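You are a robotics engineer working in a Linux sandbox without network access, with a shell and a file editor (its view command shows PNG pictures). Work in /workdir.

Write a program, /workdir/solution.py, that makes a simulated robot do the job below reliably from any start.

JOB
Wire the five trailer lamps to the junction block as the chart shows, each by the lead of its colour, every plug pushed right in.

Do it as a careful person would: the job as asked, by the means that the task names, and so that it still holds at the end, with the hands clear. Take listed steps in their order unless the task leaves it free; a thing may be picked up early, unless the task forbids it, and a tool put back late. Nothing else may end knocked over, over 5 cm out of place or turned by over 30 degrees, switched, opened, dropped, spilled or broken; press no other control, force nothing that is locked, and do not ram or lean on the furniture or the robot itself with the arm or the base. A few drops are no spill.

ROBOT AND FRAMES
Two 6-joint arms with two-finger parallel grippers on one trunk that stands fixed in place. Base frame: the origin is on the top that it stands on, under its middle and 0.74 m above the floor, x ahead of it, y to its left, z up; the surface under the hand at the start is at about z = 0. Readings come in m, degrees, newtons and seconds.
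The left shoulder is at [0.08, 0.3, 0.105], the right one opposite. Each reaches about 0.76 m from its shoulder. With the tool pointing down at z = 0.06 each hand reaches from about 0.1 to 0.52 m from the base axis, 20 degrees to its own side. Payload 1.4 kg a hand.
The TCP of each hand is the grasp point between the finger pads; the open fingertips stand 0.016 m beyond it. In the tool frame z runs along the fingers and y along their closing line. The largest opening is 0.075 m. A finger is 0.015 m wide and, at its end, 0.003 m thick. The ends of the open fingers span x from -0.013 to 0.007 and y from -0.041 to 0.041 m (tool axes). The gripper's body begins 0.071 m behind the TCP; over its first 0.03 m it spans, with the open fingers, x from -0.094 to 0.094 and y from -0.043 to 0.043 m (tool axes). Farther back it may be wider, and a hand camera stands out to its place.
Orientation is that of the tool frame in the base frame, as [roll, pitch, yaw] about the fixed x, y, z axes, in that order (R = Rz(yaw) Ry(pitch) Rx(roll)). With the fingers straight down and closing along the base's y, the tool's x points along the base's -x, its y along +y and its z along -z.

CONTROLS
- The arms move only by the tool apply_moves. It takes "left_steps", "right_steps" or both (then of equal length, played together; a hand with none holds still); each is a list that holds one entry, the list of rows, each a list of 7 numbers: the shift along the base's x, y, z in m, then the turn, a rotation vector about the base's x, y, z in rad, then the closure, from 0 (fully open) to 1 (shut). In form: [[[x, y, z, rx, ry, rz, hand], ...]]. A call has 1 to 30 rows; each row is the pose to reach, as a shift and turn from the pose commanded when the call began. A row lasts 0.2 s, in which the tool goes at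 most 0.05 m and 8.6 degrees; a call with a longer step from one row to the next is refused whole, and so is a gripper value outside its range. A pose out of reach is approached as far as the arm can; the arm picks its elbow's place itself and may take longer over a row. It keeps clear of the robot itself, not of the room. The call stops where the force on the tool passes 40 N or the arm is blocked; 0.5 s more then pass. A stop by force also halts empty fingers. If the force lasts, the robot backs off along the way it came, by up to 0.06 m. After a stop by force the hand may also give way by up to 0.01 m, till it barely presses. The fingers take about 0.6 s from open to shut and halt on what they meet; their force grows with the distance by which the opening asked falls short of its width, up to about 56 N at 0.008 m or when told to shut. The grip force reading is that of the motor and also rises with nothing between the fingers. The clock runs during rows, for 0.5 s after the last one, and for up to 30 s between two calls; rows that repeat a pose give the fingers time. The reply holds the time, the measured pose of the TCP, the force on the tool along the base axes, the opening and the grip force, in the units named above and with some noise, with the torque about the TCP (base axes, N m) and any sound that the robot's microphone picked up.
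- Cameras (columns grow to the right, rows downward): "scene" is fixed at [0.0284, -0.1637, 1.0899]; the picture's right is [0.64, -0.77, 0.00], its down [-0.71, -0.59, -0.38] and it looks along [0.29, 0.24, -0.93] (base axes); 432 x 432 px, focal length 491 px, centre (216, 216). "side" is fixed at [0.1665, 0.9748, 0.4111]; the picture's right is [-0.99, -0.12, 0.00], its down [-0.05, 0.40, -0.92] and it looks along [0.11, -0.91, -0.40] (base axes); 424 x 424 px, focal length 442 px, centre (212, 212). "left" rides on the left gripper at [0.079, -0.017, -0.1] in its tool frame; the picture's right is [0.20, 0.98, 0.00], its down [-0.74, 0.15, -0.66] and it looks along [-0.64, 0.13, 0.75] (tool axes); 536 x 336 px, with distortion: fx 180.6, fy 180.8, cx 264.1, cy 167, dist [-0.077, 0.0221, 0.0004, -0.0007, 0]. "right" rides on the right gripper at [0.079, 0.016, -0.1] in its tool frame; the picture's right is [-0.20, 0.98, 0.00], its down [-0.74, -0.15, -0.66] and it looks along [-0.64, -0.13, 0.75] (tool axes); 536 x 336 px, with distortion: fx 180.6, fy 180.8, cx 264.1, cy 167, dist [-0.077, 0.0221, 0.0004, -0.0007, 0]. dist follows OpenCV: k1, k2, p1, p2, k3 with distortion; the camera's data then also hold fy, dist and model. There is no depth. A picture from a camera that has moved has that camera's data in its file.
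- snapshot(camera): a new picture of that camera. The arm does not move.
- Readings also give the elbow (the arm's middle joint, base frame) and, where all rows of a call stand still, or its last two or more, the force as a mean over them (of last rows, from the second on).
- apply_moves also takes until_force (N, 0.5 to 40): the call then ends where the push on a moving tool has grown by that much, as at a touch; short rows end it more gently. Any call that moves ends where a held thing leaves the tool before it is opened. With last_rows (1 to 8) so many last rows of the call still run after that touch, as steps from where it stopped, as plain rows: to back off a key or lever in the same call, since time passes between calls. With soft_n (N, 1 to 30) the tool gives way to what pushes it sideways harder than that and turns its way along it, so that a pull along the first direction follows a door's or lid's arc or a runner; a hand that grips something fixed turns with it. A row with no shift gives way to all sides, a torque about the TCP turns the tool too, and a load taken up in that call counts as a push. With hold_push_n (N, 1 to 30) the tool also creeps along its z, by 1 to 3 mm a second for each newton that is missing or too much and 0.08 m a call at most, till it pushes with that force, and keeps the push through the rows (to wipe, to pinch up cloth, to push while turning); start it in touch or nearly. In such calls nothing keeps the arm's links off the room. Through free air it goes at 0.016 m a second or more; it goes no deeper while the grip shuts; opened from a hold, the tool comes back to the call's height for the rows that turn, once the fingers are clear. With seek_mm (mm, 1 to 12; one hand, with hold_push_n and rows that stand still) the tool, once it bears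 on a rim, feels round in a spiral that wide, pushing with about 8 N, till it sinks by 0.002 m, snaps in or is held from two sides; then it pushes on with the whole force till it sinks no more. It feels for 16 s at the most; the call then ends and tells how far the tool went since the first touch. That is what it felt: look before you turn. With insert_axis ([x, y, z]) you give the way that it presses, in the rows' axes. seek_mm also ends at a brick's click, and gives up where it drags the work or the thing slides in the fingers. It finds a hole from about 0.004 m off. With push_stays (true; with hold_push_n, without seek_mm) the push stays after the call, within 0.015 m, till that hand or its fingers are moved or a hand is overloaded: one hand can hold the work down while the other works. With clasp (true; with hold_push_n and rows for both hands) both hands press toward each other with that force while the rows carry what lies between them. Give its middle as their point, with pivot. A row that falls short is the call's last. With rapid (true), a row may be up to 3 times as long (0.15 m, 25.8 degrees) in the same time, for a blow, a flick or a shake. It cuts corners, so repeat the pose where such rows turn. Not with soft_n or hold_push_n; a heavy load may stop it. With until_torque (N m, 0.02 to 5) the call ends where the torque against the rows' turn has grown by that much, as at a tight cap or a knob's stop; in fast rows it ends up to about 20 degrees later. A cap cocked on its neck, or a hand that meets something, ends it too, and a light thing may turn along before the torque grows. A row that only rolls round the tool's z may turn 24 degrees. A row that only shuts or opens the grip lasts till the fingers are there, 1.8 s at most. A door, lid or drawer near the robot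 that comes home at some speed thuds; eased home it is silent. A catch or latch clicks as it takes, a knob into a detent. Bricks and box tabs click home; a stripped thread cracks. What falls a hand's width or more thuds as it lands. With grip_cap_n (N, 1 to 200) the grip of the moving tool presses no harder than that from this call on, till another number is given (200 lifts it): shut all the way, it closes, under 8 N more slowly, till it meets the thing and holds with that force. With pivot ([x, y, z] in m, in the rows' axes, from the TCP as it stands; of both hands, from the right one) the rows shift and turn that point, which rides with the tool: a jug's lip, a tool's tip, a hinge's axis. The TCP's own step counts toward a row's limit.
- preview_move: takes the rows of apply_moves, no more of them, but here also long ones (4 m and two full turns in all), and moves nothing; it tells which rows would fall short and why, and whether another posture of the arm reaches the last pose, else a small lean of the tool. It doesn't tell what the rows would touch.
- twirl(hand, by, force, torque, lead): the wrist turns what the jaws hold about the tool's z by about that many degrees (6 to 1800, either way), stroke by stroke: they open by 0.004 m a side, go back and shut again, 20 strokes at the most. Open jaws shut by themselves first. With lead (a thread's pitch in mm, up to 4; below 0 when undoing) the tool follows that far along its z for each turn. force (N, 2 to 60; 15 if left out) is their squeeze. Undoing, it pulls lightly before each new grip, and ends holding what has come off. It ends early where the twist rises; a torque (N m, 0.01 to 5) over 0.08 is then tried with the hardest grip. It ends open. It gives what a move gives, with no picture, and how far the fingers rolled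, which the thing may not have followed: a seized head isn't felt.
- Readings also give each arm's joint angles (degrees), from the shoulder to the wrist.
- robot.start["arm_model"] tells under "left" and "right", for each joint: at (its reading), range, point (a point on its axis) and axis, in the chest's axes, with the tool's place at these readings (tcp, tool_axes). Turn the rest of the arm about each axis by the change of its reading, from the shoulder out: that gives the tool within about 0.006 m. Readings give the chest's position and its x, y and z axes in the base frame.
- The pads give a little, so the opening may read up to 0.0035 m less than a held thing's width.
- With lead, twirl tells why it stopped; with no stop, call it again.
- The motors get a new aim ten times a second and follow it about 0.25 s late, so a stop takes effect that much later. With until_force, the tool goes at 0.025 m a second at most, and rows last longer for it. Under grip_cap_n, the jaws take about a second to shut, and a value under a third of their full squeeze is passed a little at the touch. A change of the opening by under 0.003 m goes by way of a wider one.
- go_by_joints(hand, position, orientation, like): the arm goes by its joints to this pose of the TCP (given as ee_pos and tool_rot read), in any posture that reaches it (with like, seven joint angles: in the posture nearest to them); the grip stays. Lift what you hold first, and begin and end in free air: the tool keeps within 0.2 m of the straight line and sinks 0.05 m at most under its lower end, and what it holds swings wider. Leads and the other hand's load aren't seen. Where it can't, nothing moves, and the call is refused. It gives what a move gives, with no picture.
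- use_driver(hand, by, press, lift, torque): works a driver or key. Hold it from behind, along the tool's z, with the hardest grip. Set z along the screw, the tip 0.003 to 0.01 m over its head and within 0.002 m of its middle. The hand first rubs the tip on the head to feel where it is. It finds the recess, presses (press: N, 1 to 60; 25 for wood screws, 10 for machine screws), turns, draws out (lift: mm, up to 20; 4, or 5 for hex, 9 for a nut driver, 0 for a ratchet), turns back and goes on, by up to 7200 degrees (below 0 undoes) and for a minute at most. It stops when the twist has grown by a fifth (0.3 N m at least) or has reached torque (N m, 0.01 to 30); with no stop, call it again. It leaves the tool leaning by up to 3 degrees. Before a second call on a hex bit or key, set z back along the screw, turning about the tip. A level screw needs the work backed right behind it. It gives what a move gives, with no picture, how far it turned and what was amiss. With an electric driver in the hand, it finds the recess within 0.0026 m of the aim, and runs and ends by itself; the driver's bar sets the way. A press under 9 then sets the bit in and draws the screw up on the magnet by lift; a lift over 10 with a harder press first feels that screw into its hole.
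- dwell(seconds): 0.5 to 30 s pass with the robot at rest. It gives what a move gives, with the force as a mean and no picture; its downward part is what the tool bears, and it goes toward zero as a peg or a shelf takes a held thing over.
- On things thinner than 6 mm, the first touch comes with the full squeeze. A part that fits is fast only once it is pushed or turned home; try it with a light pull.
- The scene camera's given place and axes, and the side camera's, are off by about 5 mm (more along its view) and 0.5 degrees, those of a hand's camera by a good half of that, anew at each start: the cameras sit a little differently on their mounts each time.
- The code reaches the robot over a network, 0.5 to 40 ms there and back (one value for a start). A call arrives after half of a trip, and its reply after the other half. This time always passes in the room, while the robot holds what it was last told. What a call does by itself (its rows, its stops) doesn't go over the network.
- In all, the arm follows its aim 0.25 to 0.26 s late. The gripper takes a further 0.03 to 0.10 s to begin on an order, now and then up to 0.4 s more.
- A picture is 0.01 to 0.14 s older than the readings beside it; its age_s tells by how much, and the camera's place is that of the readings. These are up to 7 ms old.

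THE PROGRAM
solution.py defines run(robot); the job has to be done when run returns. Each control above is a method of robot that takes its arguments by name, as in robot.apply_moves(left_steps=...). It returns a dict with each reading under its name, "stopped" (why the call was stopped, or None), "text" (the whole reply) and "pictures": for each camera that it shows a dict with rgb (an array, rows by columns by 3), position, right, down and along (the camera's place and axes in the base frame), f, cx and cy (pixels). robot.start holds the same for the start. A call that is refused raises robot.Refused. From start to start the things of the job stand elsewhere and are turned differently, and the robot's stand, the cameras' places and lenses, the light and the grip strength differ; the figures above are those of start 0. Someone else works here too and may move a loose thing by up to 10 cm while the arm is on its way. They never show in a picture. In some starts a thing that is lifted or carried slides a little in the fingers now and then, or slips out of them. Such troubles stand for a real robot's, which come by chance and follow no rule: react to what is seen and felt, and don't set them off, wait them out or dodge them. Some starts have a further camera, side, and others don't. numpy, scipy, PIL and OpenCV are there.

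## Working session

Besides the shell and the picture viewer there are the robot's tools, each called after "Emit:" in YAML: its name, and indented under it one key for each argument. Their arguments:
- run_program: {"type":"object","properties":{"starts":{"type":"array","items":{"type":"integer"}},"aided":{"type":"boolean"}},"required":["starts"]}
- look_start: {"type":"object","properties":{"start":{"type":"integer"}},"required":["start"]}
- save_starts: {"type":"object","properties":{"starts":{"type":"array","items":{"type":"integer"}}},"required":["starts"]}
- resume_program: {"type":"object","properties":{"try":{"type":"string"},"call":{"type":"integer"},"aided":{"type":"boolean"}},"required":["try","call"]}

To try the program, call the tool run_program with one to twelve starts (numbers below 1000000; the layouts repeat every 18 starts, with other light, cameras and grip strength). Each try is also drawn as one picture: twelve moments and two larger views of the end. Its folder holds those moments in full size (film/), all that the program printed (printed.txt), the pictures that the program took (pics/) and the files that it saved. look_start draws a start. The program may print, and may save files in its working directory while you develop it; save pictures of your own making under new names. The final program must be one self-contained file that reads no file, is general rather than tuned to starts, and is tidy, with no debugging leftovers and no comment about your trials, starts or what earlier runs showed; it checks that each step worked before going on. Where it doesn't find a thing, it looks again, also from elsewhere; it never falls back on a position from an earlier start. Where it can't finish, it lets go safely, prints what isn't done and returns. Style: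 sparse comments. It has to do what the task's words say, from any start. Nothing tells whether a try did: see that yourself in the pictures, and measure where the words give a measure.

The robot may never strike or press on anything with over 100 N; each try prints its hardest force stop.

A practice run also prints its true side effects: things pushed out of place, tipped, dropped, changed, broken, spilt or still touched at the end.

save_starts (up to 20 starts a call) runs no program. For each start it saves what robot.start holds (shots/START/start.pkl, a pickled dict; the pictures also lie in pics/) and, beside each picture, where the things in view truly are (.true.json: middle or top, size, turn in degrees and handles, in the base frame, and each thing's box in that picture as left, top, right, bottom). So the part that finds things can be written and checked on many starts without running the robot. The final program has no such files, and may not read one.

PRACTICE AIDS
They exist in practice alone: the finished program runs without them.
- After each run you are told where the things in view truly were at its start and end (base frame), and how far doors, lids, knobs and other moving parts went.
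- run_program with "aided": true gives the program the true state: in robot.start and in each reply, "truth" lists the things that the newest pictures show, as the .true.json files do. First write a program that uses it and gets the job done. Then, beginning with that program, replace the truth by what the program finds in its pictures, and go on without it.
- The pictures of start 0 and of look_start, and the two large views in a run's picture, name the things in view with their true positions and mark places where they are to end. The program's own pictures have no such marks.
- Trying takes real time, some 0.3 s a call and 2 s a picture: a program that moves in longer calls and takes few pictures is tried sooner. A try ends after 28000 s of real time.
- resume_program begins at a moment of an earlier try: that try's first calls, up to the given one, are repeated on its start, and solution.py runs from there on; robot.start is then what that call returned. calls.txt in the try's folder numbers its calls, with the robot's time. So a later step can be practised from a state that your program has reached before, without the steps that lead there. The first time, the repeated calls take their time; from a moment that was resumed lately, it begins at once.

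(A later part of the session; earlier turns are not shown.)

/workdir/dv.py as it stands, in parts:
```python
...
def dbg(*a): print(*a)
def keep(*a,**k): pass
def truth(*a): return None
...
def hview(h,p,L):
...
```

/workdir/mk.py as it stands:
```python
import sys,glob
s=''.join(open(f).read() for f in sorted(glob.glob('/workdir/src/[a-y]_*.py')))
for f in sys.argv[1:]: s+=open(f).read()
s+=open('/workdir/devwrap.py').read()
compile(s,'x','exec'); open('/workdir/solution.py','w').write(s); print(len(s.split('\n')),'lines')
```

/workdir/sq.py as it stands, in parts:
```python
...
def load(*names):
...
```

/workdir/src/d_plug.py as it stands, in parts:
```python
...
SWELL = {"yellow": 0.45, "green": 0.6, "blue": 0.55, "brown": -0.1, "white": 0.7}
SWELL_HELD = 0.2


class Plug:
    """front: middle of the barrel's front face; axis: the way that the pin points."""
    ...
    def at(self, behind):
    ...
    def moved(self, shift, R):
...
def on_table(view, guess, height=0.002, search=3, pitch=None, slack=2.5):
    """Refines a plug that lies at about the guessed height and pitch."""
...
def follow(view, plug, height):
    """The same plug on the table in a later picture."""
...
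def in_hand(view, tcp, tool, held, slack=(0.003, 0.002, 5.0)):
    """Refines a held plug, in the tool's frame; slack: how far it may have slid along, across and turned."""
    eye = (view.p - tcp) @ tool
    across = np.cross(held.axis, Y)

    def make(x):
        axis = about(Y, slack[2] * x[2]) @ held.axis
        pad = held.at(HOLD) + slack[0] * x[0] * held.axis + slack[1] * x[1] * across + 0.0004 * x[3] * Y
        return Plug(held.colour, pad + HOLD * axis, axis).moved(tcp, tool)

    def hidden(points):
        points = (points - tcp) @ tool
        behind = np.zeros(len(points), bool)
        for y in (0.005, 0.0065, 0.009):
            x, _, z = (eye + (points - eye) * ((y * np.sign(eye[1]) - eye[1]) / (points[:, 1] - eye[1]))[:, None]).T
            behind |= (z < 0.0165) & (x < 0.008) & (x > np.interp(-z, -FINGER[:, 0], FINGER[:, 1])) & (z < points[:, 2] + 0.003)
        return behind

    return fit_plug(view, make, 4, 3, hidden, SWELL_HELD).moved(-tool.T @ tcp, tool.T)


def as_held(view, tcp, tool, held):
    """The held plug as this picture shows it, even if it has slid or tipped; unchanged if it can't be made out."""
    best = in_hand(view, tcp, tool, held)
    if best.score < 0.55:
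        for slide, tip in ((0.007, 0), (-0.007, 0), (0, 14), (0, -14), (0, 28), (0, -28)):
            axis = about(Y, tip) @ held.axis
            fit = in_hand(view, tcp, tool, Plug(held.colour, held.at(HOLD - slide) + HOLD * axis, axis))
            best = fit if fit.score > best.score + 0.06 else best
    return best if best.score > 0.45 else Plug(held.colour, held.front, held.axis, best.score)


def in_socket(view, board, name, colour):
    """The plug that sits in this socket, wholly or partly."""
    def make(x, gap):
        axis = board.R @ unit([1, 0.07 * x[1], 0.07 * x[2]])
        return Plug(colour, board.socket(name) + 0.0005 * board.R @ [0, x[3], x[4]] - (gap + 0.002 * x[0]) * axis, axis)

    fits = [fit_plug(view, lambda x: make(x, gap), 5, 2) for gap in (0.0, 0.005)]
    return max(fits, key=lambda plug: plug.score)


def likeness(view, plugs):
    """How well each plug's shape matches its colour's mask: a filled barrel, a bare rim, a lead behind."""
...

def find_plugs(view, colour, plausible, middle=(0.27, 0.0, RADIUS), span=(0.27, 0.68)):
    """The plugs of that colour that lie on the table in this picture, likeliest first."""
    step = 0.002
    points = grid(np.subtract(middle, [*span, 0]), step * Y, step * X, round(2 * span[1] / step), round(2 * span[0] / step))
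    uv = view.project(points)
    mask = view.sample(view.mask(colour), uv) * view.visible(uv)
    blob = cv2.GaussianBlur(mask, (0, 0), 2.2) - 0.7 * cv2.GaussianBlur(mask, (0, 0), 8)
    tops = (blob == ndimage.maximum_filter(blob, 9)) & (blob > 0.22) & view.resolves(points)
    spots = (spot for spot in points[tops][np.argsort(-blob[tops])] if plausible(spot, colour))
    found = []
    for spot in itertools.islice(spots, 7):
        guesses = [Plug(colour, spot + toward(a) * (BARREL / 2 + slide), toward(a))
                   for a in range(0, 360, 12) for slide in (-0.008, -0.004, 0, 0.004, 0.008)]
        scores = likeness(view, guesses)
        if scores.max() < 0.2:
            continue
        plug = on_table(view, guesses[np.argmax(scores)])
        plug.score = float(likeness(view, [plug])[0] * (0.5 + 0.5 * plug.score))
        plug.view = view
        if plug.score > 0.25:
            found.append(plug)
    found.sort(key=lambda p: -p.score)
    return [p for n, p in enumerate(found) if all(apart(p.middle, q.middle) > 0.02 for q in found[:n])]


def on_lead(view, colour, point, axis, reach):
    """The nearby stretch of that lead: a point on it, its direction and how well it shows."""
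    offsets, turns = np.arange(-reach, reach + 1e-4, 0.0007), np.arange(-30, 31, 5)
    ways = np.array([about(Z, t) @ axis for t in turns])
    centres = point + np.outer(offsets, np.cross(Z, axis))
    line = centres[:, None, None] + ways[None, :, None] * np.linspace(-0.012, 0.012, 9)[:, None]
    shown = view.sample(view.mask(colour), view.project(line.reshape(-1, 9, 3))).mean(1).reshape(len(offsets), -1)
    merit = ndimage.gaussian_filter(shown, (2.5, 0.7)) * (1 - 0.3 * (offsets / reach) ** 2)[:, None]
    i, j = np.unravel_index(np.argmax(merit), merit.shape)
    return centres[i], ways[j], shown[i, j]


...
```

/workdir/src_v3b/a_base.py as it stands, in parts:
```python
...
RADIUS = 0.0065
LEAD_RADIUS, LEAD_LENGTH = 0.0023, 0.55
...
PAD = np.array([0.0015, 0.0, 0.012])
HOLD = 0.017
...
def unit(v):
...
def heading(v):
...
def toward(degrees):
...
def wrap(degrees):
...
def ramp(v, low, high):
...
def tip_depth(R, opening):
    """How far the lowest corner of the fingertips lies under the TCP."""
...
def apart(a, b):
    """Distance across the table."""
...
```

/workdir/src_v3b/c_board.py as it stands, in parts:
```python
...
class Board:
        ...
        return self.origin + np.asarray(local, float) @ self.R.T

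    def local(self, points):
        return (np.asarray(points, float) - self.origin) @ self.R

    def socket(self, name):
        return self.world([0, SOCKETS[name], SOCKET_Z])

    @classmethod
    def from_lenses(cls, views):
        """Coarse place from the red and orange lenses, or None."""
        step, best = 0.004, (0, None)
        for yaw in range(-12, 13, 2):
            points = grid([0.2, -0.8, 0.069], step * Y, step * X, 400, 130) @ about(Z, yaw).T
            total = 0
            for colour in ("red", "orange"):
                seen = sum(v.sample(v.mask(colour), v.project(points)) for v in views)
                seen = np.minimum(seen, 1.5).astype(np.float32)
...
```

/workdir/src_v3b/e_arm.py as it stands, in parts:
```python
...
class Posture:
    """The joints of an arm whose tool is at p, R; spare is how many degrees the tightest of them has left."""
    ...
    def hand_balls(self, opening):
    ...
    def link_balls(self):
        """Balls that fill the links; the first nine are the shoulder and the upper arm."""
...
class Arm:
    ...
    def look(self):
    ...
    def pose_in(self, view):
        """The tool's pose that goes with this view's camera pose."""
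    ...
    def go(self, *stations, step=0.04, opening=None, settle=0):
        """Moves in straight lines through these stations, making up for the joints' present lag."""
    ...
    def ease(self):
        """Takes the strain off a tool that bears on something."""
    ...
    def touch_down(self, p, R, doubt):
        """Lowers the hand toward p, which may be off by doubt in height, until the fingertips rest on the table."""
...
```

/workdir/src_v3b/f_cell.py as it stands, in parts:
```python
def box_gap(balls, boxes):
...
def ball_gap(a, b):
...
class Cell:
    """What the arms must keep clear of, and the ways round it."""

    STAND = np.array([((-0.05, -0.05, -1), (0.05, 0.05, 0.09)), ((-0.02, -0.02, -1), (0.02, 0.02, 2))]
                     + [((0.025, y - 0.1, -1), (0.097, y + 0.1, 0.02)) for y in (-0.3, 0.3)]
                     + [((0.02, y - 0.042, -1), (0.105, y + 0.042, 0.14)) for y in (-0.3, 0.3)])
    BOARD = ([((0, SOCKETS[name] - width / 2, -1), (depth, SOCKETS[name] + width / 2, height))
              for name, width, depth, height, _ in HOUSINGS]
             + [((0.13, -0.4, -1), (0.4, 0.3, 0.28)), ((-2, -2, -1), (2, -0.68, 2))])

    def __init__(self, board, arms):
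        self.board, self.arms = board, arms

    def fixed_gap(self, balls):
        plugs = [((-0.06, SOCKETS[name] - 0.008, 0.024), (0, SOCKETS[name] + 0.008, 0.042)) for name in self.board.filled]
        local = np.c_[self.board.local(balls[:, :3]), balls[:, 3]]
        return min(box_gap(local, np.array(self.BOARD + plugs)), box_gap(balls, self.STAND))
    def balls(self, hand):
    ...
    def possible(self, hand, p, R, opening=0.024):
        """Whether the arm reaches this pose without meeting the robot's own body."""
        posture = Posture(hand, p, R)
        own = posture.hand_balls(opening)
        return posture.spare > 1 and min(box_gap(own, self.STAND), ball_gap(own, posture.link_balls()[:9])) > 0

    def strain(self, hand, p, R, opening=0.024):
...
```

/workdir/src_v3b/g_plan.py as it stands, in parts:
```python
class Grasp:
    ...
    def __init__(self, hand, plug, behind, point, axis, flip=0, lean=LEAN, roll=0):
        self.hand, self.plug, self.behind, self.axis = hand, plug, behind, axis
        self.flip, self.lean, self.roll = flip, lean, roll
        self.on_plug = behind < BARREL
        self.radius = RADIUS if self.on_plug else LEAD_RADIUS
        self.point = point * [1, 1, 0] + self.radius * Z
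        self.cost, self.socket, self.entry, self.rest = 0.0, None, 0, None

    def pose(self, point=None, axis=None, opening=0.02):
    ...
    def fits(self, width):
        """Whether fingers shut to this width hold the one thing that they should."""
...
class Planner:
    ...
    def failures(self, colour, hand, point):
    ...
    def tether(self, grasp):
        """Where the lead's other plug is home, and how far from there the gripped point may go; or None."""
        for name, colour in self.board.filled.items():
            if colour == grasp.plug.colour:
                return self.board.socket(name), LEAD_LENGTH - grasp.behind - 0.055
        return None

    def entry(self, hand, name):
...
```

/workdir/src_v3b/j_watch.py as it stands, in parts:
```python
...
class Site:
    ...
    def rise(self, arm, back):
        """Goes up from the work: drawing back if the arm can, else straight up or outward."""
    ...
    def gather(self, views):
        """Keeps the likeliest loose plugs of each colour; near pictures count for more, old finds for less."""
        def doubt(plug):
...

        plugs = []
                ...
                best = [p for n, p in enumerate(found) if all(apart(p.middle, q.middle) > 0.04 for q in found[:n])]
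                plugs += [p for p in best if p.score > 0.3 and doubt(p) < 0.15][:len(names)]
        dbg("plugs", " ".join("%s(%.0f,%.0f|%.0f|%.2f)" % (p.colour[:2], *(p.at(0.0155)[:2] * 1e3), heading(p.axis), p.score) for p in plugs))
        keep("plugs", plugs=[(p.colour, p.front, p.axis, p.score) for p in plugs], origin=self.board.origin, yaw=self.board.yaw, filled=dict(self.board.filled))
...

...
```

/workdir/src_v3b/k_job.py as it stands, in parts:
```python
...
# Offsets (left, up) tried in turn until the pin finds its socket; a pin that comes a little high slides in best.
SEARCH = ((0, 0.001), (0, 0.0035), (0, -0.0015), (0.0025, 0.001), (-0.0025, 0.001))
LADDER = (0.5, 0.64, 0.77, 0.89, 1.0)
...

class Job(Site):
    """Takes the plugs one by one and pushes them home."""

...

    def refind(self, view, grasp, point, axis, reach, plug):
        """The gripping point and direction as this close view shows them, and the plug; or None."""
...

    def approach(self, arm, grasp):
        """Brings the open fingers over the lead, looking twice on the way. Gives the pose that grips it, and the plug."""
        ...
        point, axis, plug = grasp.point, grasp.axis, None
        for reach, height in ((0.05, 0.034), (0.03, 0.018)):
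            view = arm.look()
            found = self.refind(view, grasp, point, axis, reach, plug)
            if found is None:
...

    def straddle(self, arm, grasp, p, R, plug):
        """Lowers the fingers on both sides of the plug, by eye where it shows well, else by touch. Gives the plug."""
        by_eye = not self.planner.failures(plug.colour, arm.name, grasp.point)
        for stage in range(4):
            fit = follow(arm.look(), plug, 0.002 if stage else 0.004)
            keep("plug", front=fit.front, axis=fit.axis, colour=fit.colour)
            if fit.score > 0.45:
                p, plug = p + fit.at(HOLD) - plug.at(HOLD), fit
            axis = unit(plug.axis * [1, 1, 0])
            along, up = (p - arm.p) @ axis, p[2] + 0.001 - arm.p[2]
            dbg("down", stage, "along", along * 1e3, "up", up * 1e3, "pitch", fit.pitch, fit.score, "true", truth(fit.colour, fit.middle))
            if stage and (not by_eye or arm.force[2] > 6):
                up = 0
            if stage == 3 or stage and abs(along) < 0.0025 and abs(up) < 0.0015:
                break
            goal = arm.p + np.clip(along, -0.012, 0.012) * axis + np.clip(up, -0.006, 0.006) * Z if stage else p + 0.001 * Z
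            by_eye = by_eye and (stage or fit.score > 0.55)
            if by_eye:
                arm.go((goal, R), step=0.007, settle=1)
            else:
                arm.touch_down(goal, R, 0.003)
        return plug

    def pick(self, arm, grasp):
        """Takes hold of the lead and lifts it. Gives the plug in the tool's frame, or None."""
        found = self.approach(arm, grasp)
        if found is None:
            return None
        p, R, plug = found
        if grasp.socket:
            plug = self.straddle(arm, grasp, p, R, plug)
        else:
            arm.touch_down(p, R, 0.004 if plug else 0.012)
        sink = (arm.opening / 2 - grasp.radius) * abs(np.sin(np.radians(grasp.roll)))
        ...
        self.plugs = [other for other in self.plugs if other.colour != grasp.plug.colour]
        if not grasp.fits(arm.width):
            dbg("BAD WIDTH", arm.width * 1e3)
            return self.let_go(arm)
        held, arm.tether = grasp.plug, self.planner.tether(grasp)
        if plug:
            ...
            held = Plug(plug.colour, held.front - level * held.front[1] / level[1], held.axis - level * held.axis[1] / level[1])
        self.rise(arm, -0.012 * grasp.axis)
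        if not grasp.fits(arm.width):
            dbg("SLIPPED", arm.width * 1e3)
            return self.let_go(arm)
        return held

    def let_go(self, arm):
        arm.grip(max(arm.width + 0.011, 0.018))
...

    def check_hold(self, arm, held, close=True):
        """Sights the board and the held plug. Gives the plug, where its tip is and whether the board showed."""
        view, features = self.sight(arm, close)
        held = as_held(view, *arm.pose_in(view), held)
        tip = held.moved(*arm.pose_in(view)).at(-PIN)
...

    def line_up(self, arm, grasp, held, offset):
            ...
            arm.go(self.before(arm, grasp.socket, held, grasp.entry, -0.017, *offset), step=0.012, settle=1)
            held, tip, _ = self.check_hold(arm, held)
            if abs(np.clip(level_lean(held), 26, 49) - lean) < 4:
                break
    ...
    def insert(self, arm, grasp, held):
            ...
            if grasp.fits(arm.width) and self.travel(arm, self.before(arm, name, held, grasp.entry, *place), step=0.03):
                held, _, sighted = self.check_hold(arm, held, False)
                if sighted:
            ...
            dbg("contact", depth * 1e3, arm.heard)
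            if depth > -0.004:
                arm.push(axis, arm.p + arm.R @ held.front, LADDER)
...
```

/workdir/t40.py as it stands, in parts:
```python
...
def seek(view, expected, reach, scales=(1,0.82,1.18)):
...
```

```bash
cd /workdir; rm -rf src_v3b; python3 - <<'E'
def sub(p,*pairs):
    s=open(p).read()
    for a,b in pairs:
        assert s.count(a)==1,(p,a,s.count(a))
        s=s.replace(a,b)
    open(p,'w').write(s)
s=open('src/d_plug.py').read()
old_held=s[s.index('def as_held('):s.index('def in_socket(')]
old_loop=s[s.index("        plug = on_table(view, guesses[np.argmax(scores)])"):s.index("    found.sort(key=lambda p: -p.score)")]
sub('src/d_plug.py',
('SWELL_HELD = 0.2\n',''),
('4, 3, hidden, SWELL_HELD)','4, 3, hidden, 0.3)'),
(old_held,'''def as_held(view, tcp, tool, held, taken):
    """The held plug as this picture shows it; unchanged if it can't be made out.

    It may have slid since it was taken, but the pads hardly let it tip; the fingers' shadow can make it look tipped.
    """
    def merit(fit):
        return fit.score - 0.5 * ramp(np.degrees(np.linalg.norm(fit.axis - taken.axis)), 4, 14)

    best = in_hand(view, tcp, tool, held)
    if merit(best) < 0.6:
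        for slide in (0, -0.008, 0.006, -0.015):
            fit = in_hand(view, tcp, tool, taken.moved(slide * taken.axis, np.eye(3)))
            best = fit if merit(fit) > merit(best) + 0.06 else best
    return best if merit(best) > 0.35 else held


'''),
('''def find_plugs(view, colour, plausible,''','''def rated(view, plug):
    plug.score, plug.view = float(likeness(view, [plug])[0] * (0.5 + 0.5 * plug.score)), view
    return plug


def find_plugs(view, colour, plausible,'''),
(old_loop,'''        best = guesses[np.argmax(scores)]
        turned = guesses[np.argmax(scores - [9 * (guess.axis @ best.axis > -0.5) for guess in guesses])]
        plug = max((rated(view, on_table(view, guess)) for guess in (best, turned)), key=lambda p: p.score)
        if plug.score > 0.25:
            found.append(plug)
'''),
('''def on_lead(view,''','''def seek(view, expected, reach):
    """The likeliest plug near the expected one, in a close picture whose camera pose is rough; or None."""
    found = []
    for scale in (1, 0.82, 1.18):
        middle = view.p + scale * (expected.middle - view.p)
        guesses = find_plugs(view, expected.colour, lambda *_: True, middle, (scale * reach,) * 2)
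        found += [rated(view, on_table(view, guess, 0.01, pitch=0)) for guess in guesses]
    found = [plug for plug in found if plug.score > 0.35 and -0.025 < plug.middle[2] < 0.026]
    return max(found, key=lambda p: p.score + 0.2 * (p.axis @ expected.axis > 0.6) - 2 * apart(p.middle, expected.middle), default=None)


def on_lead(view,'''))

sub('src/f_cell.py',
('''    BOARD = ([''','''    # The wall on the right, with a margin, measured along the board.
    WALL = -0.665
    BOARD = (['''),
('(2, -0.68, 2)','(2, WALL, 2)'),
('''without meeting the robot's own body."""
        posture = Posture(hand, p, R)
        own = posture.hand_balls(opening)
        return posture.spare > 1 and min(box_gap(own, self.STAND), ball_gap(own, posture.link_balls()[:9])) > 0
''','''without meeting the robot's own body or the wall."""
        posture = Posture(hand, p, R)
        own, links = posture.hand_balls(opening), posture.link_balls()
        wall = min((self.board.local(balls[:, :3])[:, 1] - balls[:, 3]).min() for balls in (own, links)) - self.WALL
        return posture.spare > 1 and min(box_gap(own, self.STAND), ball_gap(own, links[:9]), wall) > 0
'''))

sub('src/j_watch.py',
('''                plugs += [p for p in best if p.score > 0.3 and doubt(p) < 0.15][:len(names)]
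''','''                least = min(0.3 + 0.08 * sum(other == colour for other, _ in self.phantoms), 0.62)
                plugs += [p for p in best if p.score > least and doubt(p) < 0.15][:len(names)]
'''))

sub('src/g_plan.py',
('''        self.cost, self.socket, self.entry, self.rest = 0.0, None, 0, None
''','''        self.cost, self.socket, self.entry, self.rest, self.taken = 0.0, None, 0, None, None
'''))

s=open('src/k_job.py').read()
old_refind=s[s.index('    def refind('):s.index('    def approach(')]
old_straddle=s[s.index('    def straddle('):s.index('    def pick(')]
sub('src/k_job.py',
('SEARCH = ((0, 0.001), (0, 0.0035), (0, -0.0015), (0.0025, 0.001), (-0.0025, 0.001))','SEARCH = ((0, 0.001), (0, 0.003), (0, -0.001))'),
('''class Job(Site):''','''def stands_out(held):
    """Whether enough of this held plug is free of the fingers for it to go right in."""
    return (held.at(HOLD) - PAD) @ held.axis > -0.007


class Job(Site):'''),
(old_refind,'''    def refind(self, view, grasp, point, axis, plug):
        """The gripping point and direction as this close view shows them, and the plug; or None."""
        colour = grasp.plug.colour
        if not grasp.on_plug:
            point, axis, shown = on_lead(view, colour, point, axis, 0.025)
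            dbg("on lead", point * 1e3, heading(axis), float(shown))
            return (point, axis, None) if shown > 0.4 else None
        fit = plug and follow(view, plug, 0.008)
        if not fit or fit.score < 0.6:
            guess = seek(view, Plug(colour, point + HOLD * axis, axis), 0.03 if plug else 0.075)
            if guess and guess.axis @ axis > 0.6:
                free = on_table(view, guess, 0.01, pitch=0, slack=12)
                tipped = grasp.socket and abs(free.pitch) > 6 and free.score > 0.6
                fit = on_table(view, guess, 0.01, pitch=plug.pitch if plug else free.pitch if tipped else 0)
            elif not fit or fit.score < 0.45:
                self.plugs = [other for other in self.plugs if other is not grasp.plug] + ([guess] if guess else [])
                self.phantoms += [] if guess else [(colour, grasp.point)]
                return None
        keep("plug", front=fit.front, axis=fit.axis, colour=colour)
        dbg("refind", fit.at(0.0155) * 1e3, heading(fit.axis), "pitch", fit.pitch, fit.score, "true", truth(colour, fit.middle))
        return fit.at(HOLD), unit(fit.axis * [1, 1, 0]), fit

'''),
('''        for reach, height in ((0.05, 0.034), (0.03, 0.018)):
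            view = arm.look()
            found = self.refind(view, grasp, point, axis, reach, plug)''','''        for height in (0.034, 0.018):
            view = arm.look()
            found = self.refind(view, grasp, point, axis, plug)'''),
(old_straddle,'''    def straddle(self, arm, grasp, p, R, plug):
        """Lowers the fingers on both sides of the plug, by eye where it shows well, else by touch. Gives the plug."""
        # In the hand's shadow the white plug's outline is too faint to tell its distance by.
        faint = plug.colour == "white"
        by_eye = faint == bool(int(self.planner.failures(plug.colour, arm.name, grasp.point)) % 2)
        for stage in range(4):
            view, height = arm.look(), 0.002 if stage else 0.004
            guess = plug
            if stage and faint and not by_eye:
                ray, level = plug.middle - view.p, arm.p[2] - tip_depth(arm.R, arm.width) + RADIUS + 0.015 * abs(plug.axis[2])
                guess, height = plug.moved(ray * (level - plug.middle[2]) / ray[2], np.eye(3)), 0.0004
            fit = follow(view, guess, height)
            keep("plug", front=fit.front, axis=fit.axis, colour=fit.colour)
            found = fit if fit.score > 0.45 else guess
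            p, plug = p + found.at(HOLD) - plug.at(HOLD), found
            axis = unit(plug.axis * [1, 1, 0])
            along, up = (p - arm.p) @ axis, p[2] + 0.001 - arm.p[2]
            dbg("down", stage, by_eye, "along", along * 1e3, "up", up * 1e3, "pitch", fit.pitch, fit.score, "true", truth(fit.colour, fit.middle))
            if stage and by_eye and arm.force[2] > 6:
                arm.ease()
                by_eye = False
            up *= by_eye
            if stage == 3 or stage and abs(along) < 0.0025 and abs(up) < 0.0015:
                break
            goal = arm.p + np.clip(along, -0.012, 0.012) * axis + np.clip(up, -0.006, 0.006) * Z if stage else p + 0.002 * Z
            by_eye = bool(by_eye and (stage or fit.score > 0.55))
            if by_eye:
                arm.go((goal, R), step=0.007, settle=1)
            else:
                arm.touch_down(goal, R, 0.003 if stage else 0.006)
        return plug

'''),
('''        self.rise(arm, -0.012 * grasp.axis)
        if not grasp.fits(arm.width):
            dbg("SLIPPED", arm.width * 1e3)
            return self.let_go(arm)
        return held
''','''        self.rise(arm, -0.012 * grasp.axis)
        if not grasp.fits(arm.width):
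            dbg("SLIPPED", arm.width * 1e3)
            return self.let_go(arm)
        grasp.taken = held
        return held
'''),
('def check_hold(self, arm, held, close=True):','def check_hold(self, arm, grasp, held, close=True):'),
('as_held(view, *arm.pose_in(view), held)','as_held(view, *arm.pose_in(view), held, grasp.taken)'),
('''            held, tip, _ = self.check_hold(arm, held)
            if abs(''','''            held, tip, _ = self.check_hold(arm, grasp, held)
            if abs('''),
('''            held, tip, _ = self.check_hold(arm, held)
            miss''','''            held, tip, _ = self.check_hold(arm, grasp, held)
            miss'''),
('self.check_hold(arm, held, False)','self.check_hold(arm, grasp, held, False)'),
('''            if not grasp.fits(arm.width):
                break
            arm.heard, start''','''            if not grasp.fits(arm.width) or not stands_out(held):
                dbg("SHORT")
                break
            arm.heard, start'''),
('if depth > -0.004:','if depth > -0.006:'),
)
E
cat > t46.py <<'E'
from dv import *
L=pickle.load(open('v/looks008.pkl','rb')); ok=0; two=[]
for e in L:
    t=e['t']; real=t is not None and apart(np.array(t['centre']),e['pt'])<0.035 and t['centre'][2]<0.02
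    v=hview(*e['a']); ax=toward(e['h']); ex=Plug(e['c'],e['pt']+HOLD*ax,ax)
    g=seek(v,ex,0.075); good=g is not None and g.axis@ax>0.6
    if good!=real: print(e['run'],e['n'],e['c'],'real',real,g and (round(g.score,2),round(wrap(heading(g.axis)-e['h'])),(g.middle-ex.middle)*1e3))
    ok+=good
    if good and e['b']:
        f=follow(hview(*e['b']),on_table(v,g,0.01,pitch=0),0.008); two.append(f.score)
        if f.score<0.6: print('  second',e['run'],e['n'],e['c'],f.score)
print(ok,len(L),np.percentile(two,[1,5,25,50]))
E
python3 t46.py
```

```text
  second 008_start10 663 white 0.48444158690316336
008_start14 130 blue real True (0.66, 178, array([-1.62, 28.5 , 16.18]))
008_start14 355 blue real True None
008_start17 400 white real True None
  second 008_start17 594 brown 0.3892330825328827
008_start3 619 green real True (0.92, -178, array([ 0.39, 16.93, -7.45]))
008_start3 656 yellow real True None
008_start3 704 green real False (0.38, 20, array([ -2.64,  21.02, -26.55]))
  second 008_start3 704 green 0.3125
241 259 [0.52 0.72 0.91 0.96]
```

```bash
cd /workdir; cat > ed.py <<'E'
def sub(p,*pairs):
    p='/workdir/src/'+p; s=open(p).read()
    for a,b in pairs:
        assert s.count(a)==1,(p,a,s.count(a))
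        s=s.replace(a,b)
    open(p,'w').write(s)
def between(p,a,b):
    s=open('/workdir/src/'+p).read(); i=s.index(a); return s[i:s.index(b,i)]
E
python3 - <<'E'
from ed import *
sub('d_plug.py',
('def seek(view, expected, reach):','def seek(view, expected, reach, seated):'),
('''if plug.score > 0.35 and -0.025 < plug.middle[2] < 0.026]''','''if plug.score > 0.38 and -0.02 < plug.middle[2] < 0.04
             and all(np.linalg.norm(plug.front - socket) > 0.025 for socket in seated)]'''),
('"""The likeliest plug near the expected one,','"""The likeliest loose plug near the expected one,'))
sub('c_board.py',
('''    @classmethod
    def from_lenses''','''    def seated(self, colour):
        """The sockets that hold a plug of that colour."""
        return [self.socket(name) for name, other in self.filled.items() if other == colour]

    @classmethod
    def from_lenses'''))
sub('k_job.py',('0.03 if plug else 0.075)','0.03 if plug else 0.075, self.board.seated(colour))'))
sub('g_plan.py',('''        for name, colour in self.board.filled.items():
            if colour == grasp.plug.colour:
                return self.board.socket(name), LEAD_LENGTH - grasp.behind - 0.055
        return None
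''','''        sockets = self.board.seated(grasp.plug.colour)
        return (sockets[0], LEAD_LENGTH - grasp.behind - 0.055) if sockets else None
'''))
E
sed -i 's/seek(v,ex,0.075)/seek(v,ex,0.075,[])/' t46.py; python3 t46.py; python3 - <<'E'
import glob,pickle,json,numpy as np
print(len(glob.glob('/workdir/shots/*')))
E
```

```text
  second 008_start10 663 white 0.48444158690316336
008_start3 619 green real True (0.92, -178, array([ 0.39, 16.93, -7.45]))
008_start3 656 yellow real True None
243 259 [0.68 0.79 0.92 0.96]
18
```

```bash
cd /workdir; python3 mk.py; python3 -m pyflakes solution.py 2>/dev/null | head; sed -n '/def refind/,/def pick/p' src/k_job.py; ls runs | sed -E 's/.*start//' | sort -n | uniq | tr '\n' ' '; df -h /workdir | tail -1; du -sh runs
```

```text
2001 lines
    def refind(self, view, grasp, point, axis, plug):
        """The gripping point and direction as this close view shows them, and the plug; or None."""
        colour = grasp.plug.colour
        if not grasp.on_plug:
            point, axis, shown = on_lead(view, colour, point, axis, 0.025)
            dbg("on lead", point * 1e3, heading(axis), float(shown))
            return (point, axis, None) if shown > 0.4 else None
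        fit = plug and follow(view, plug, 0.008)
        if not fit or fit.score < 0.6:
            guess = seek(view, Plug(colour, point + HOLD * axis, axis), 0.03 if plug else 0.075, self.board.seated(colour))
            if guess and guess.axis @ axis > 0.6:
                free = on_table(view, guess, 0.01, pitch=0, slack=12)
                tipped = grasp.socket and abs(free.pitch) > 6 and free.score > 0.6
                fit = on_table(view, guess, 0.01, pitch=plug.pitch if plug else free.pitch if tipped else 0)
            elif not fit or fit.score < 0.45:
                self.plugs = [other for other in self.plugs if other is not grasp.plug] + ([guess] if guess else [])
                self.phantoms += [] if guess else [(colour, grasp.point)]
                return None
        keep("plug", front=fit.front, axis=fit.axis, colour=colour)
        dbg("refind", fit.at(0.0155) * 1e3, heading(fit.axis), "pitch", fit.pitch, fit.score, "true", truth(colour, fit.middle))
        return fit.at(HOLD), unit(fit.axis * [1, 1, 0]), fit

    def approach(self, arm, grasp):
        """Brings the open fingers over the lead, looking twice on the way. Gives the pose that grips it, and the plug."""
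        if not self.travel(arm, self.planner.hover(grasp), 0.03):
            self.planner.note(grasp, weight=3)
            return None
        point, axis, plug = grasp.point, grasp.axis, None
        for height in (0.034, 0.018):
            view = arm.look()
            found = self.refind(view, grasp, point, axis, plug)
            if found is None:
                dbg("LOST")
                return None
            point, axis, plug = found
            free = room(view, grasp.plug.colour, point, axis, grasp.radius)
            dbg("room", free * 1e3)
            if plug and (free.min() if grasp.socket else free.max() + self.planner.hemmed_in(plug)) < RADIUS + 0.0035:
                dbg("CROWDED")
                self.planner.crowded += [(plug.colour, grasp.point), (plug.colour, point)]
                return None
            pads = np.clip(free - 0.005, grasp.radius + 0.0015, grasp.radius + (0.005 if grasp.roll else 0.008))
            middle = point + (pads[1] - pads[0]) / 2 * np.cross(Z, axis)
            moved = apart(point, grasp.point) > 0.025 or axis @ grasp.axis < 0.9
            able = grasp.adapt(self.cell, middle, axis, np.clip(LEAN + plug.pitch, 20, 43) if grasp.socket else grasp.lean)
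            p, R = grasp.pose(middle, axis, pads.sum())
            if (not able or moved and self.cell.margins(arm.name, p, R)[1] < -0.002
                    or not arm.go((p + height * Z, R), step=0.03, opening=pads.sum(), settle=1)):
                dbg("UNREACHABLE", able)
                self.planner.note(grasp, point, 3)
                return None
        return p, R, plug

    def straddle(self, arm, grasp, p, R, plug):
        """Lowers the fingers on both sides of the plug, by eye where it shows well, else by touch. Gives the plug."""
        # In the hand's shadow the white plug's outline is too faint to tell its distance by.
        faint = plug.colour == "white"
        by_eye = faint == bool(int(self.planner.failures(plug.colour, arm.name, grasp.point)) % 2)
        for stage in range(4):
            view, height = arm.look(), 0.002 if stage else 0.004
            guess = plug
            if stage and faint and not by_eye:
                ray, level = plug.middle - view.p, arm.p[2] - tip_depth(arm.R, arm.width) + RADIUS + 0.015 * abs(plug.axis[2])
                guess, height = plug.moved(ray * (level - plug.middle[2]) / ray[2], np.eye(3)), 0.0004
            fit = follow(view, guess, height)
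            keep("plug", front=fit.front, axis=fit.axis, colour=fit.colour)
            found = fit if fit.score > 0.45 else guess
            p, plug = p + found.at(HOLD) - plug.at(HOLD), found
            axis = unit(plug.axis * [1, 1, 0])
            along, up = (p - arm.p) @ axis, p[2] + 0.001 - arm.p[2]
            dbg("down", stage, by_eye, "along", along * 1e3, "up", up * 1e3, "pitch", fit.pitch, fit.score, "true", truth(fit.colour, fit.middle))
            if stage and by_eye and arm.force[2] > 6:
                arm.ease()
                by_eye = False
            up *= by_eye
            if stage == 3 or stage and abs(along) < 0.0025 and abs(up) < 0.0015:
                break
            goal = arm.p + np.clip(along, -0.012, 0.012) * axis + np.clip(up, -0.006, 0.006) * Z if stage else p + 0.002 * Z
            by_eye = bool(by_eye and (stage or fit.score > 0.55))
            if by_eye:
                arm.go((goal, R), step=0.007, settle=1)
            else:
                arm.touch_down(goal, R, 0.003 if stage else 0.006)
        return plug

    def pick(self, arm, grasp):
0 1 2 3 4 5 6 7 8 9 10 11 13 14 15 16 17 /dev/vda        252G  3.4G   78G   5% /
1.6G	runs
```

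Emit:
run_program:
  starts: [19,21,22,24,25,26,27,28,30,31,33,34]
  aided: true

```text
start 19: the simulator could not run this start; take another

start 21: the simulator could not run this start; take another

start 22: the simulator could not run this start; take another

start 24: the simulator could not run this start; take another

start 25: the simulator could not run this start; take another

start 26: the simulator could not run this start; take another

start 27: the simulator could not run this start; take another

start 28: the simulator could not run this start; take another

start 30: the simulator could not run this start; take another

start 31: the program ran to its end; ended at 1358 s after 787 calls; force stops 0; side effects: none; picture: runs/009_start31/film.png
truly, at the start (base frame, m): yellow lead middle [0.368, 0.148, 0.005]; yellow plug middle [0.323, 0.445, 0.007], turned 157.0 degrees; yellow plug middle [0.434, -0.144, 0.019], turned 111.0 degrees; white lead middle [0.193, 0.142, 0.004]; white plug middle [0.172, 0.441, 0.007], turned 24.0 degrees; white plug middle [0.272, -0.14, 0.007], turned -58.0 degrees; brown lead middle [0.385, -0.045, 0.003]; brown plug middle [0.369, 0.255, 0.007], turned 40.0 degrees; brown plug middle [0.403, -0.345, 0.007], turned 84.0 degrees; green lead middle [0.365, -0.133, 0.005]; green plug middle [0.416, 0.162, 0.007], turned -164.0 degrees; green plug middle [0.302, -0.427, 0.007], turned -10.0 degrees; blue lead middle [0.237, 0.048, 0.003]; blue plug middle [0.297, 0.344, 0.007], turned 70.0 degrees; blue plug middle [0.175, -0.246, 0.007], turned 34.0 degrees; wiring chart middle [0.654, 0.04, 0.133], turned -90.0 degrees
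truly, at the end (base frame, m): yellow lead middle [0.333, 0.212, 0.019]; yellow plug middle [0.416, 0.41, 0.034], turned -62.0 degrees; yellow plug middle [0.416, 0.18, 0.034], turned 90.0 degrees; white lead middle [0.274, 0.013, 0.027]; white plug middle [0.416, 0.14, 0.034], turned -64.0 degrees; white plug middle [0.416, -0.085, 0.034], turned -91.0 degrees; brown lead middle [0.325, 0.123, 0.014]; brown plug middle [0.416, 0.285, 0.034], turned 100.0 degrees; brown plug middle [0.416, 0.1, 0.034], turned 88.0 degrees; green lead middle [0.313, -0.107, 0.017]; green plug middle [0.416, 0.06, 0.034], turned 88.0 degrees; green plug middle [0.416, -0.33, 0.034], turned -126.0 degrees; blue lead middle [0.281, -0.055, 0.014]; blue plug middle [0.416, 0.02, 0.034], turned 45.0 degrees; blue plug middle [0.416, -0.205, 0.034], turned 89.0 degrees
All ten plugs are in.

start 33: the simulator could not run this start; take another

start 34: the simulator could not run this start; take another
```

```bash
cd /workdir; ls -la runs | grep 009; for d in runs/009*; do echo $d; ls $d; done; grep -E "GRASP|HOME|MISS|SHORT|NOT IN|LOST|CROWDED|UNREACH|BAD|SLIPPED|DROPPED|SCAN|NO ROUTE|DETOUR|HOOKED|REFUSED|passed|blocked| pop|real" runs/009_start31/dbg.txt | sed -E 's/behind 0.017 //; s/flip 0 lean 35 //; s/entry [-0-9]+ cost/c/; s/array//' | cut -c1-170
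```

```text
drwxr-xr-x  4 agent agent 4096 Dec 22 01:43 009_start19
drwxr-xr-x  4 agent agent 4096 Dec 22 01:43 009_start21
drwxr-xr-x  4 agent agent 4096 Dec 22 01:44 009_start22
drwxr-xr-x  4 agent agent 4096 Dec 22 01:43 009_start24
drwxr-xr-x  4 agent agent 4096 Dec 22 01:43 009_start25
drwxr-xr-x  4 agent agent 4096 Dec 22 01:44 009_start26
drwxr-xr-x  4 agent agent 4096 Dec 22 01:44 009_start27
drwxr-xr-x  4 agent agent 4096 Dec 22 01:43 009_start28
drwxr-xr-x  4 agent agent 4096 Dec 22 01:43 009_start30
drwxr-xr-x  4 agent agent 4096 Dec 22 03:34 009_start31
drwxr-xr-x  4 agent agent 4096 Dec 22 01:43 009_start33
drwxr-xr-x  4 agent agent 4096 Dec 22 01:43 009_start34
runs/009_start19
dbg.txt
pics
printed.txt
solution.py
runs/009_start21
dbg.txt
pics
printed.txt
solution.py
runs/009_start22
dbg.txt
pics
printed.txt
solution.py
runs/009_start24
dbg.txt
pics
printed.txt
solution.py
runs/009_start25
dbg.txt
pics
printed.txt
solution.py
runs/009_start26
dbg.txt
pics
printed.txt
solution.py
runs/009_start27
dbg.txt
pics
printed.txt
solution.py
runs/009_start28
dbg.txt
pics
printed.txt
solution.py
runs/009_start30
dbg.txt
pics
printed.txt
solution.py
runs/009_start31
calls.txt
dbg.txt
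film
film.png
log.pkl
pics
printed.txt
solution.py
runs/009_start33
dbg.txt
pics
printed.txt
solution.py
runs/009_start34
dbg.txt
pics
printed.txt
solution.py
[24] GRASP yellow left [328. 438.1 6.5] 96.450 roll 0 -> left tail c 0.000
[57] HOME left tail yellow 0.002 true (415 410 35) tilt 88
[62] GRASP blue left [299.6 341.6 6.5] 75.357 roll 0 -> 5 c 0.000
[90] HOME 5 blue 0.001 true (416 20 34) tilt 89
[95] GRASP brown right [ 409.7 -341.7 6.5] -83.679 roll 17 -> 3 c 1.713
[127] HOME 3 brown 0.002 true (415 100 35) tilt 88
[132] GRASP green right [ 305.2 -421.5 6.5] -97.334 roll 0 -> right tail c 0.000
[160] HOME right tail green 0.001 true (415 -330 33) tilt 94
[165] GRASP green right behind 0.304 [324. -91.3 2.3] 89.995 flip 0 lean 5 roll 0 -> (([ 260. , -400. , 2.3]), 74.6846031906885) c 4.666
[192] GRASP green right [315.3 -95.7 6.5] 76.886 roll 0 -> 4 c 2.000
[223] HOME 4 green 0.000 true (416 60 34) tilt 89
[228] GRASP yellow right [ 406.8 -118.7 6.5] -76.717 flip 180 lean 10 roll -14 -> (([260. , 40. , 6.5]), -100.0) c 4.016
[251] GRASP white left [171.4 440.3 6.5] 93.194 roll 9 -> 2 c 0.300
[287] HOME 2 white 0.000 true (415 140 35) tilt 88
[292] GRASP yellow left [268.3 -36.9 6.5] -115.599 roll 0 -> 1 c 0.000
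[295] CROWDED
[301] GRASP blue left [ 177.5 -243.8 6.5] -108.233 roll 0 -> right side c 1.112
[336] HOME right side blue 0.000 true (415 -205 35) tilt 88
[341] GRASP brown left [351.2 293.3 6.5] 101.523 flip 0 lean 5 roll 0 -> (([260. , 340. , 6.5]), 80.0) c 1.444
[366] GRASP brown left [262.2 344.2 6.5] 110.203 roll 9 -> left side c 1.292
[395] HOME left side brown 0.002 true (416 285 34) tilt 91
[400] GRASP white left [ 275.8 -139.7 6.5] -43.816 roll 0 -> plate c 0.000
[402] CROWDED
[407] GRASP white left behind 0.184 [161.8 -14.8 2.3] -60.449 flip 0 lean 5 roll 0 -> (([220. , 280. , 2.3]), -82.20071924447723) c 3.834
[409] LOST
[414] GRASP yellow left behind 0.065 [301.5 2.3 2.3] -145.492 flip 0 lean 5 roll 0 -> (([240. , 160. , 2.3]), -81.83816010123253) c 4.115
[426] BAD WIDTH 0.000
[434] GRASP white left behind 0.225 [141.6 19.7 2.3] -67.420 flip 0 lean 5 roll 0 -> (([240. , 320. , 2.3]), -85.29179058261154) c 4.135
[462] SCAN
[496] GRASP white left [269.9 112.8 6.5] -90.990 roll 0 -> plate c 0.000
[525] SHORT
[525] NOT IN
[539] GRASP white left [228.7 145.9 6.5] -95.666 roll 0 -> plate c 0.800
[570] HOME plate white 0.000 true (415 -85 33) tilt 92
[575] GRASP yellow right [270.1 -40.4 6.5] -114.384 flip 180 lean 5 roll 0 -> (([160. , 80. , 6.5]), -100.0) c 5.100
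[584] BAD WIDTH 7.800
[591] GRASP yellow left behind 0.084 [332.3 12.9 2.3] -140.610 flip 0 lean 5 roll 0 -> (([260. , 260. , 2.3]), -86.11197171547133) c 5.845
[603] BAD WIDTH 0.000
[611] GRASP yellow right behind 0.065 [306.6 2.2 2.3] -144.914 flip 180 lean 5 roll 0 -> (([160. , 140. , 2.3]), -56.87509705135811) c 6.069
[636] GRASP yellow left [184. 30.8 6.5] -105.993 roll 0 -> 1 c 0.000
[668] HOME 1 yellow 0.001 true (416 180 34) tilt 90
[787] real 6605.155
```

```bash
cd /workdir; for s in 19 22 26 34; do echo == $s; cat runs/009_start$s/printed.txt | tail -5; tail -3 runs/009_start$s/dbg.txt | cut -c1-200; ls runs/009_start$s/pics | wc -l; done; uptime; free -m; ps aux --sort=-%cpu | head -5 | cut -c1-160
```

```text
== 19
[541] travel right 10
[542]  mv r 11 [-12.8 -52.3 -9. ] [ 3.7 7.4 -50. ] -> t744.4 [ 188.1 -453.1 142. ] F [-1.4 -0.4 1.2] w50.1 
[545] travel right 12
438
== 22
[485] options ye>1(relay):2.9
[485] GRASP yellow right behind 0.065 [319.6 -50.9 2.3] -63.455 flip 180 lean 5 roll 0 -> (array([260. , 40. , 2.3]), -63.02302253540324) entry 0 cost 7.910
[485] travel right 19
334
== 26
[378] travel left 8
[379]  mv l 9 [ -84.2 -103.9 0. ] [ -0. -0. -40.] -> t617.3 [169. 143.4 140.4] F [ 1.4 -3.2 1.6] w49.9 
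[382] travel left 5
350
== 34
[534]  mv l 5 [-10.5 0.1 45. ] [ 0. 0. -0.] -> t837.0 [347.9 82.7 86.1] F [-0.3 2.5 -2.2] w23.2 
[534] pressed True true (366 80 34) tilt 90
[534] travel left 5
392
 03:35:27 up  5:41,  0 users,  load average: 0.04, 1.83, 10.37
               total        used        free      shared  buff/cache   available
Mem:            3987         337        3670          13         206        3649
Swap:              0           0           0
USER       PID %CPU %MEM    VSZ   RSS TTY      STAT START   TIME COMMAND
agent     4235  9.0  0.0   5824  2964 ?        S    03:35   0:00 bash /dev/fd/3
root        48  3.1  0.0      0     0 ?        S    Dec21  10:53 [kswapd0]
root      4064  1.9  0.0      0     0 ?        I<   02:58   0:43 [kworker/1:1H-kblockd]
```

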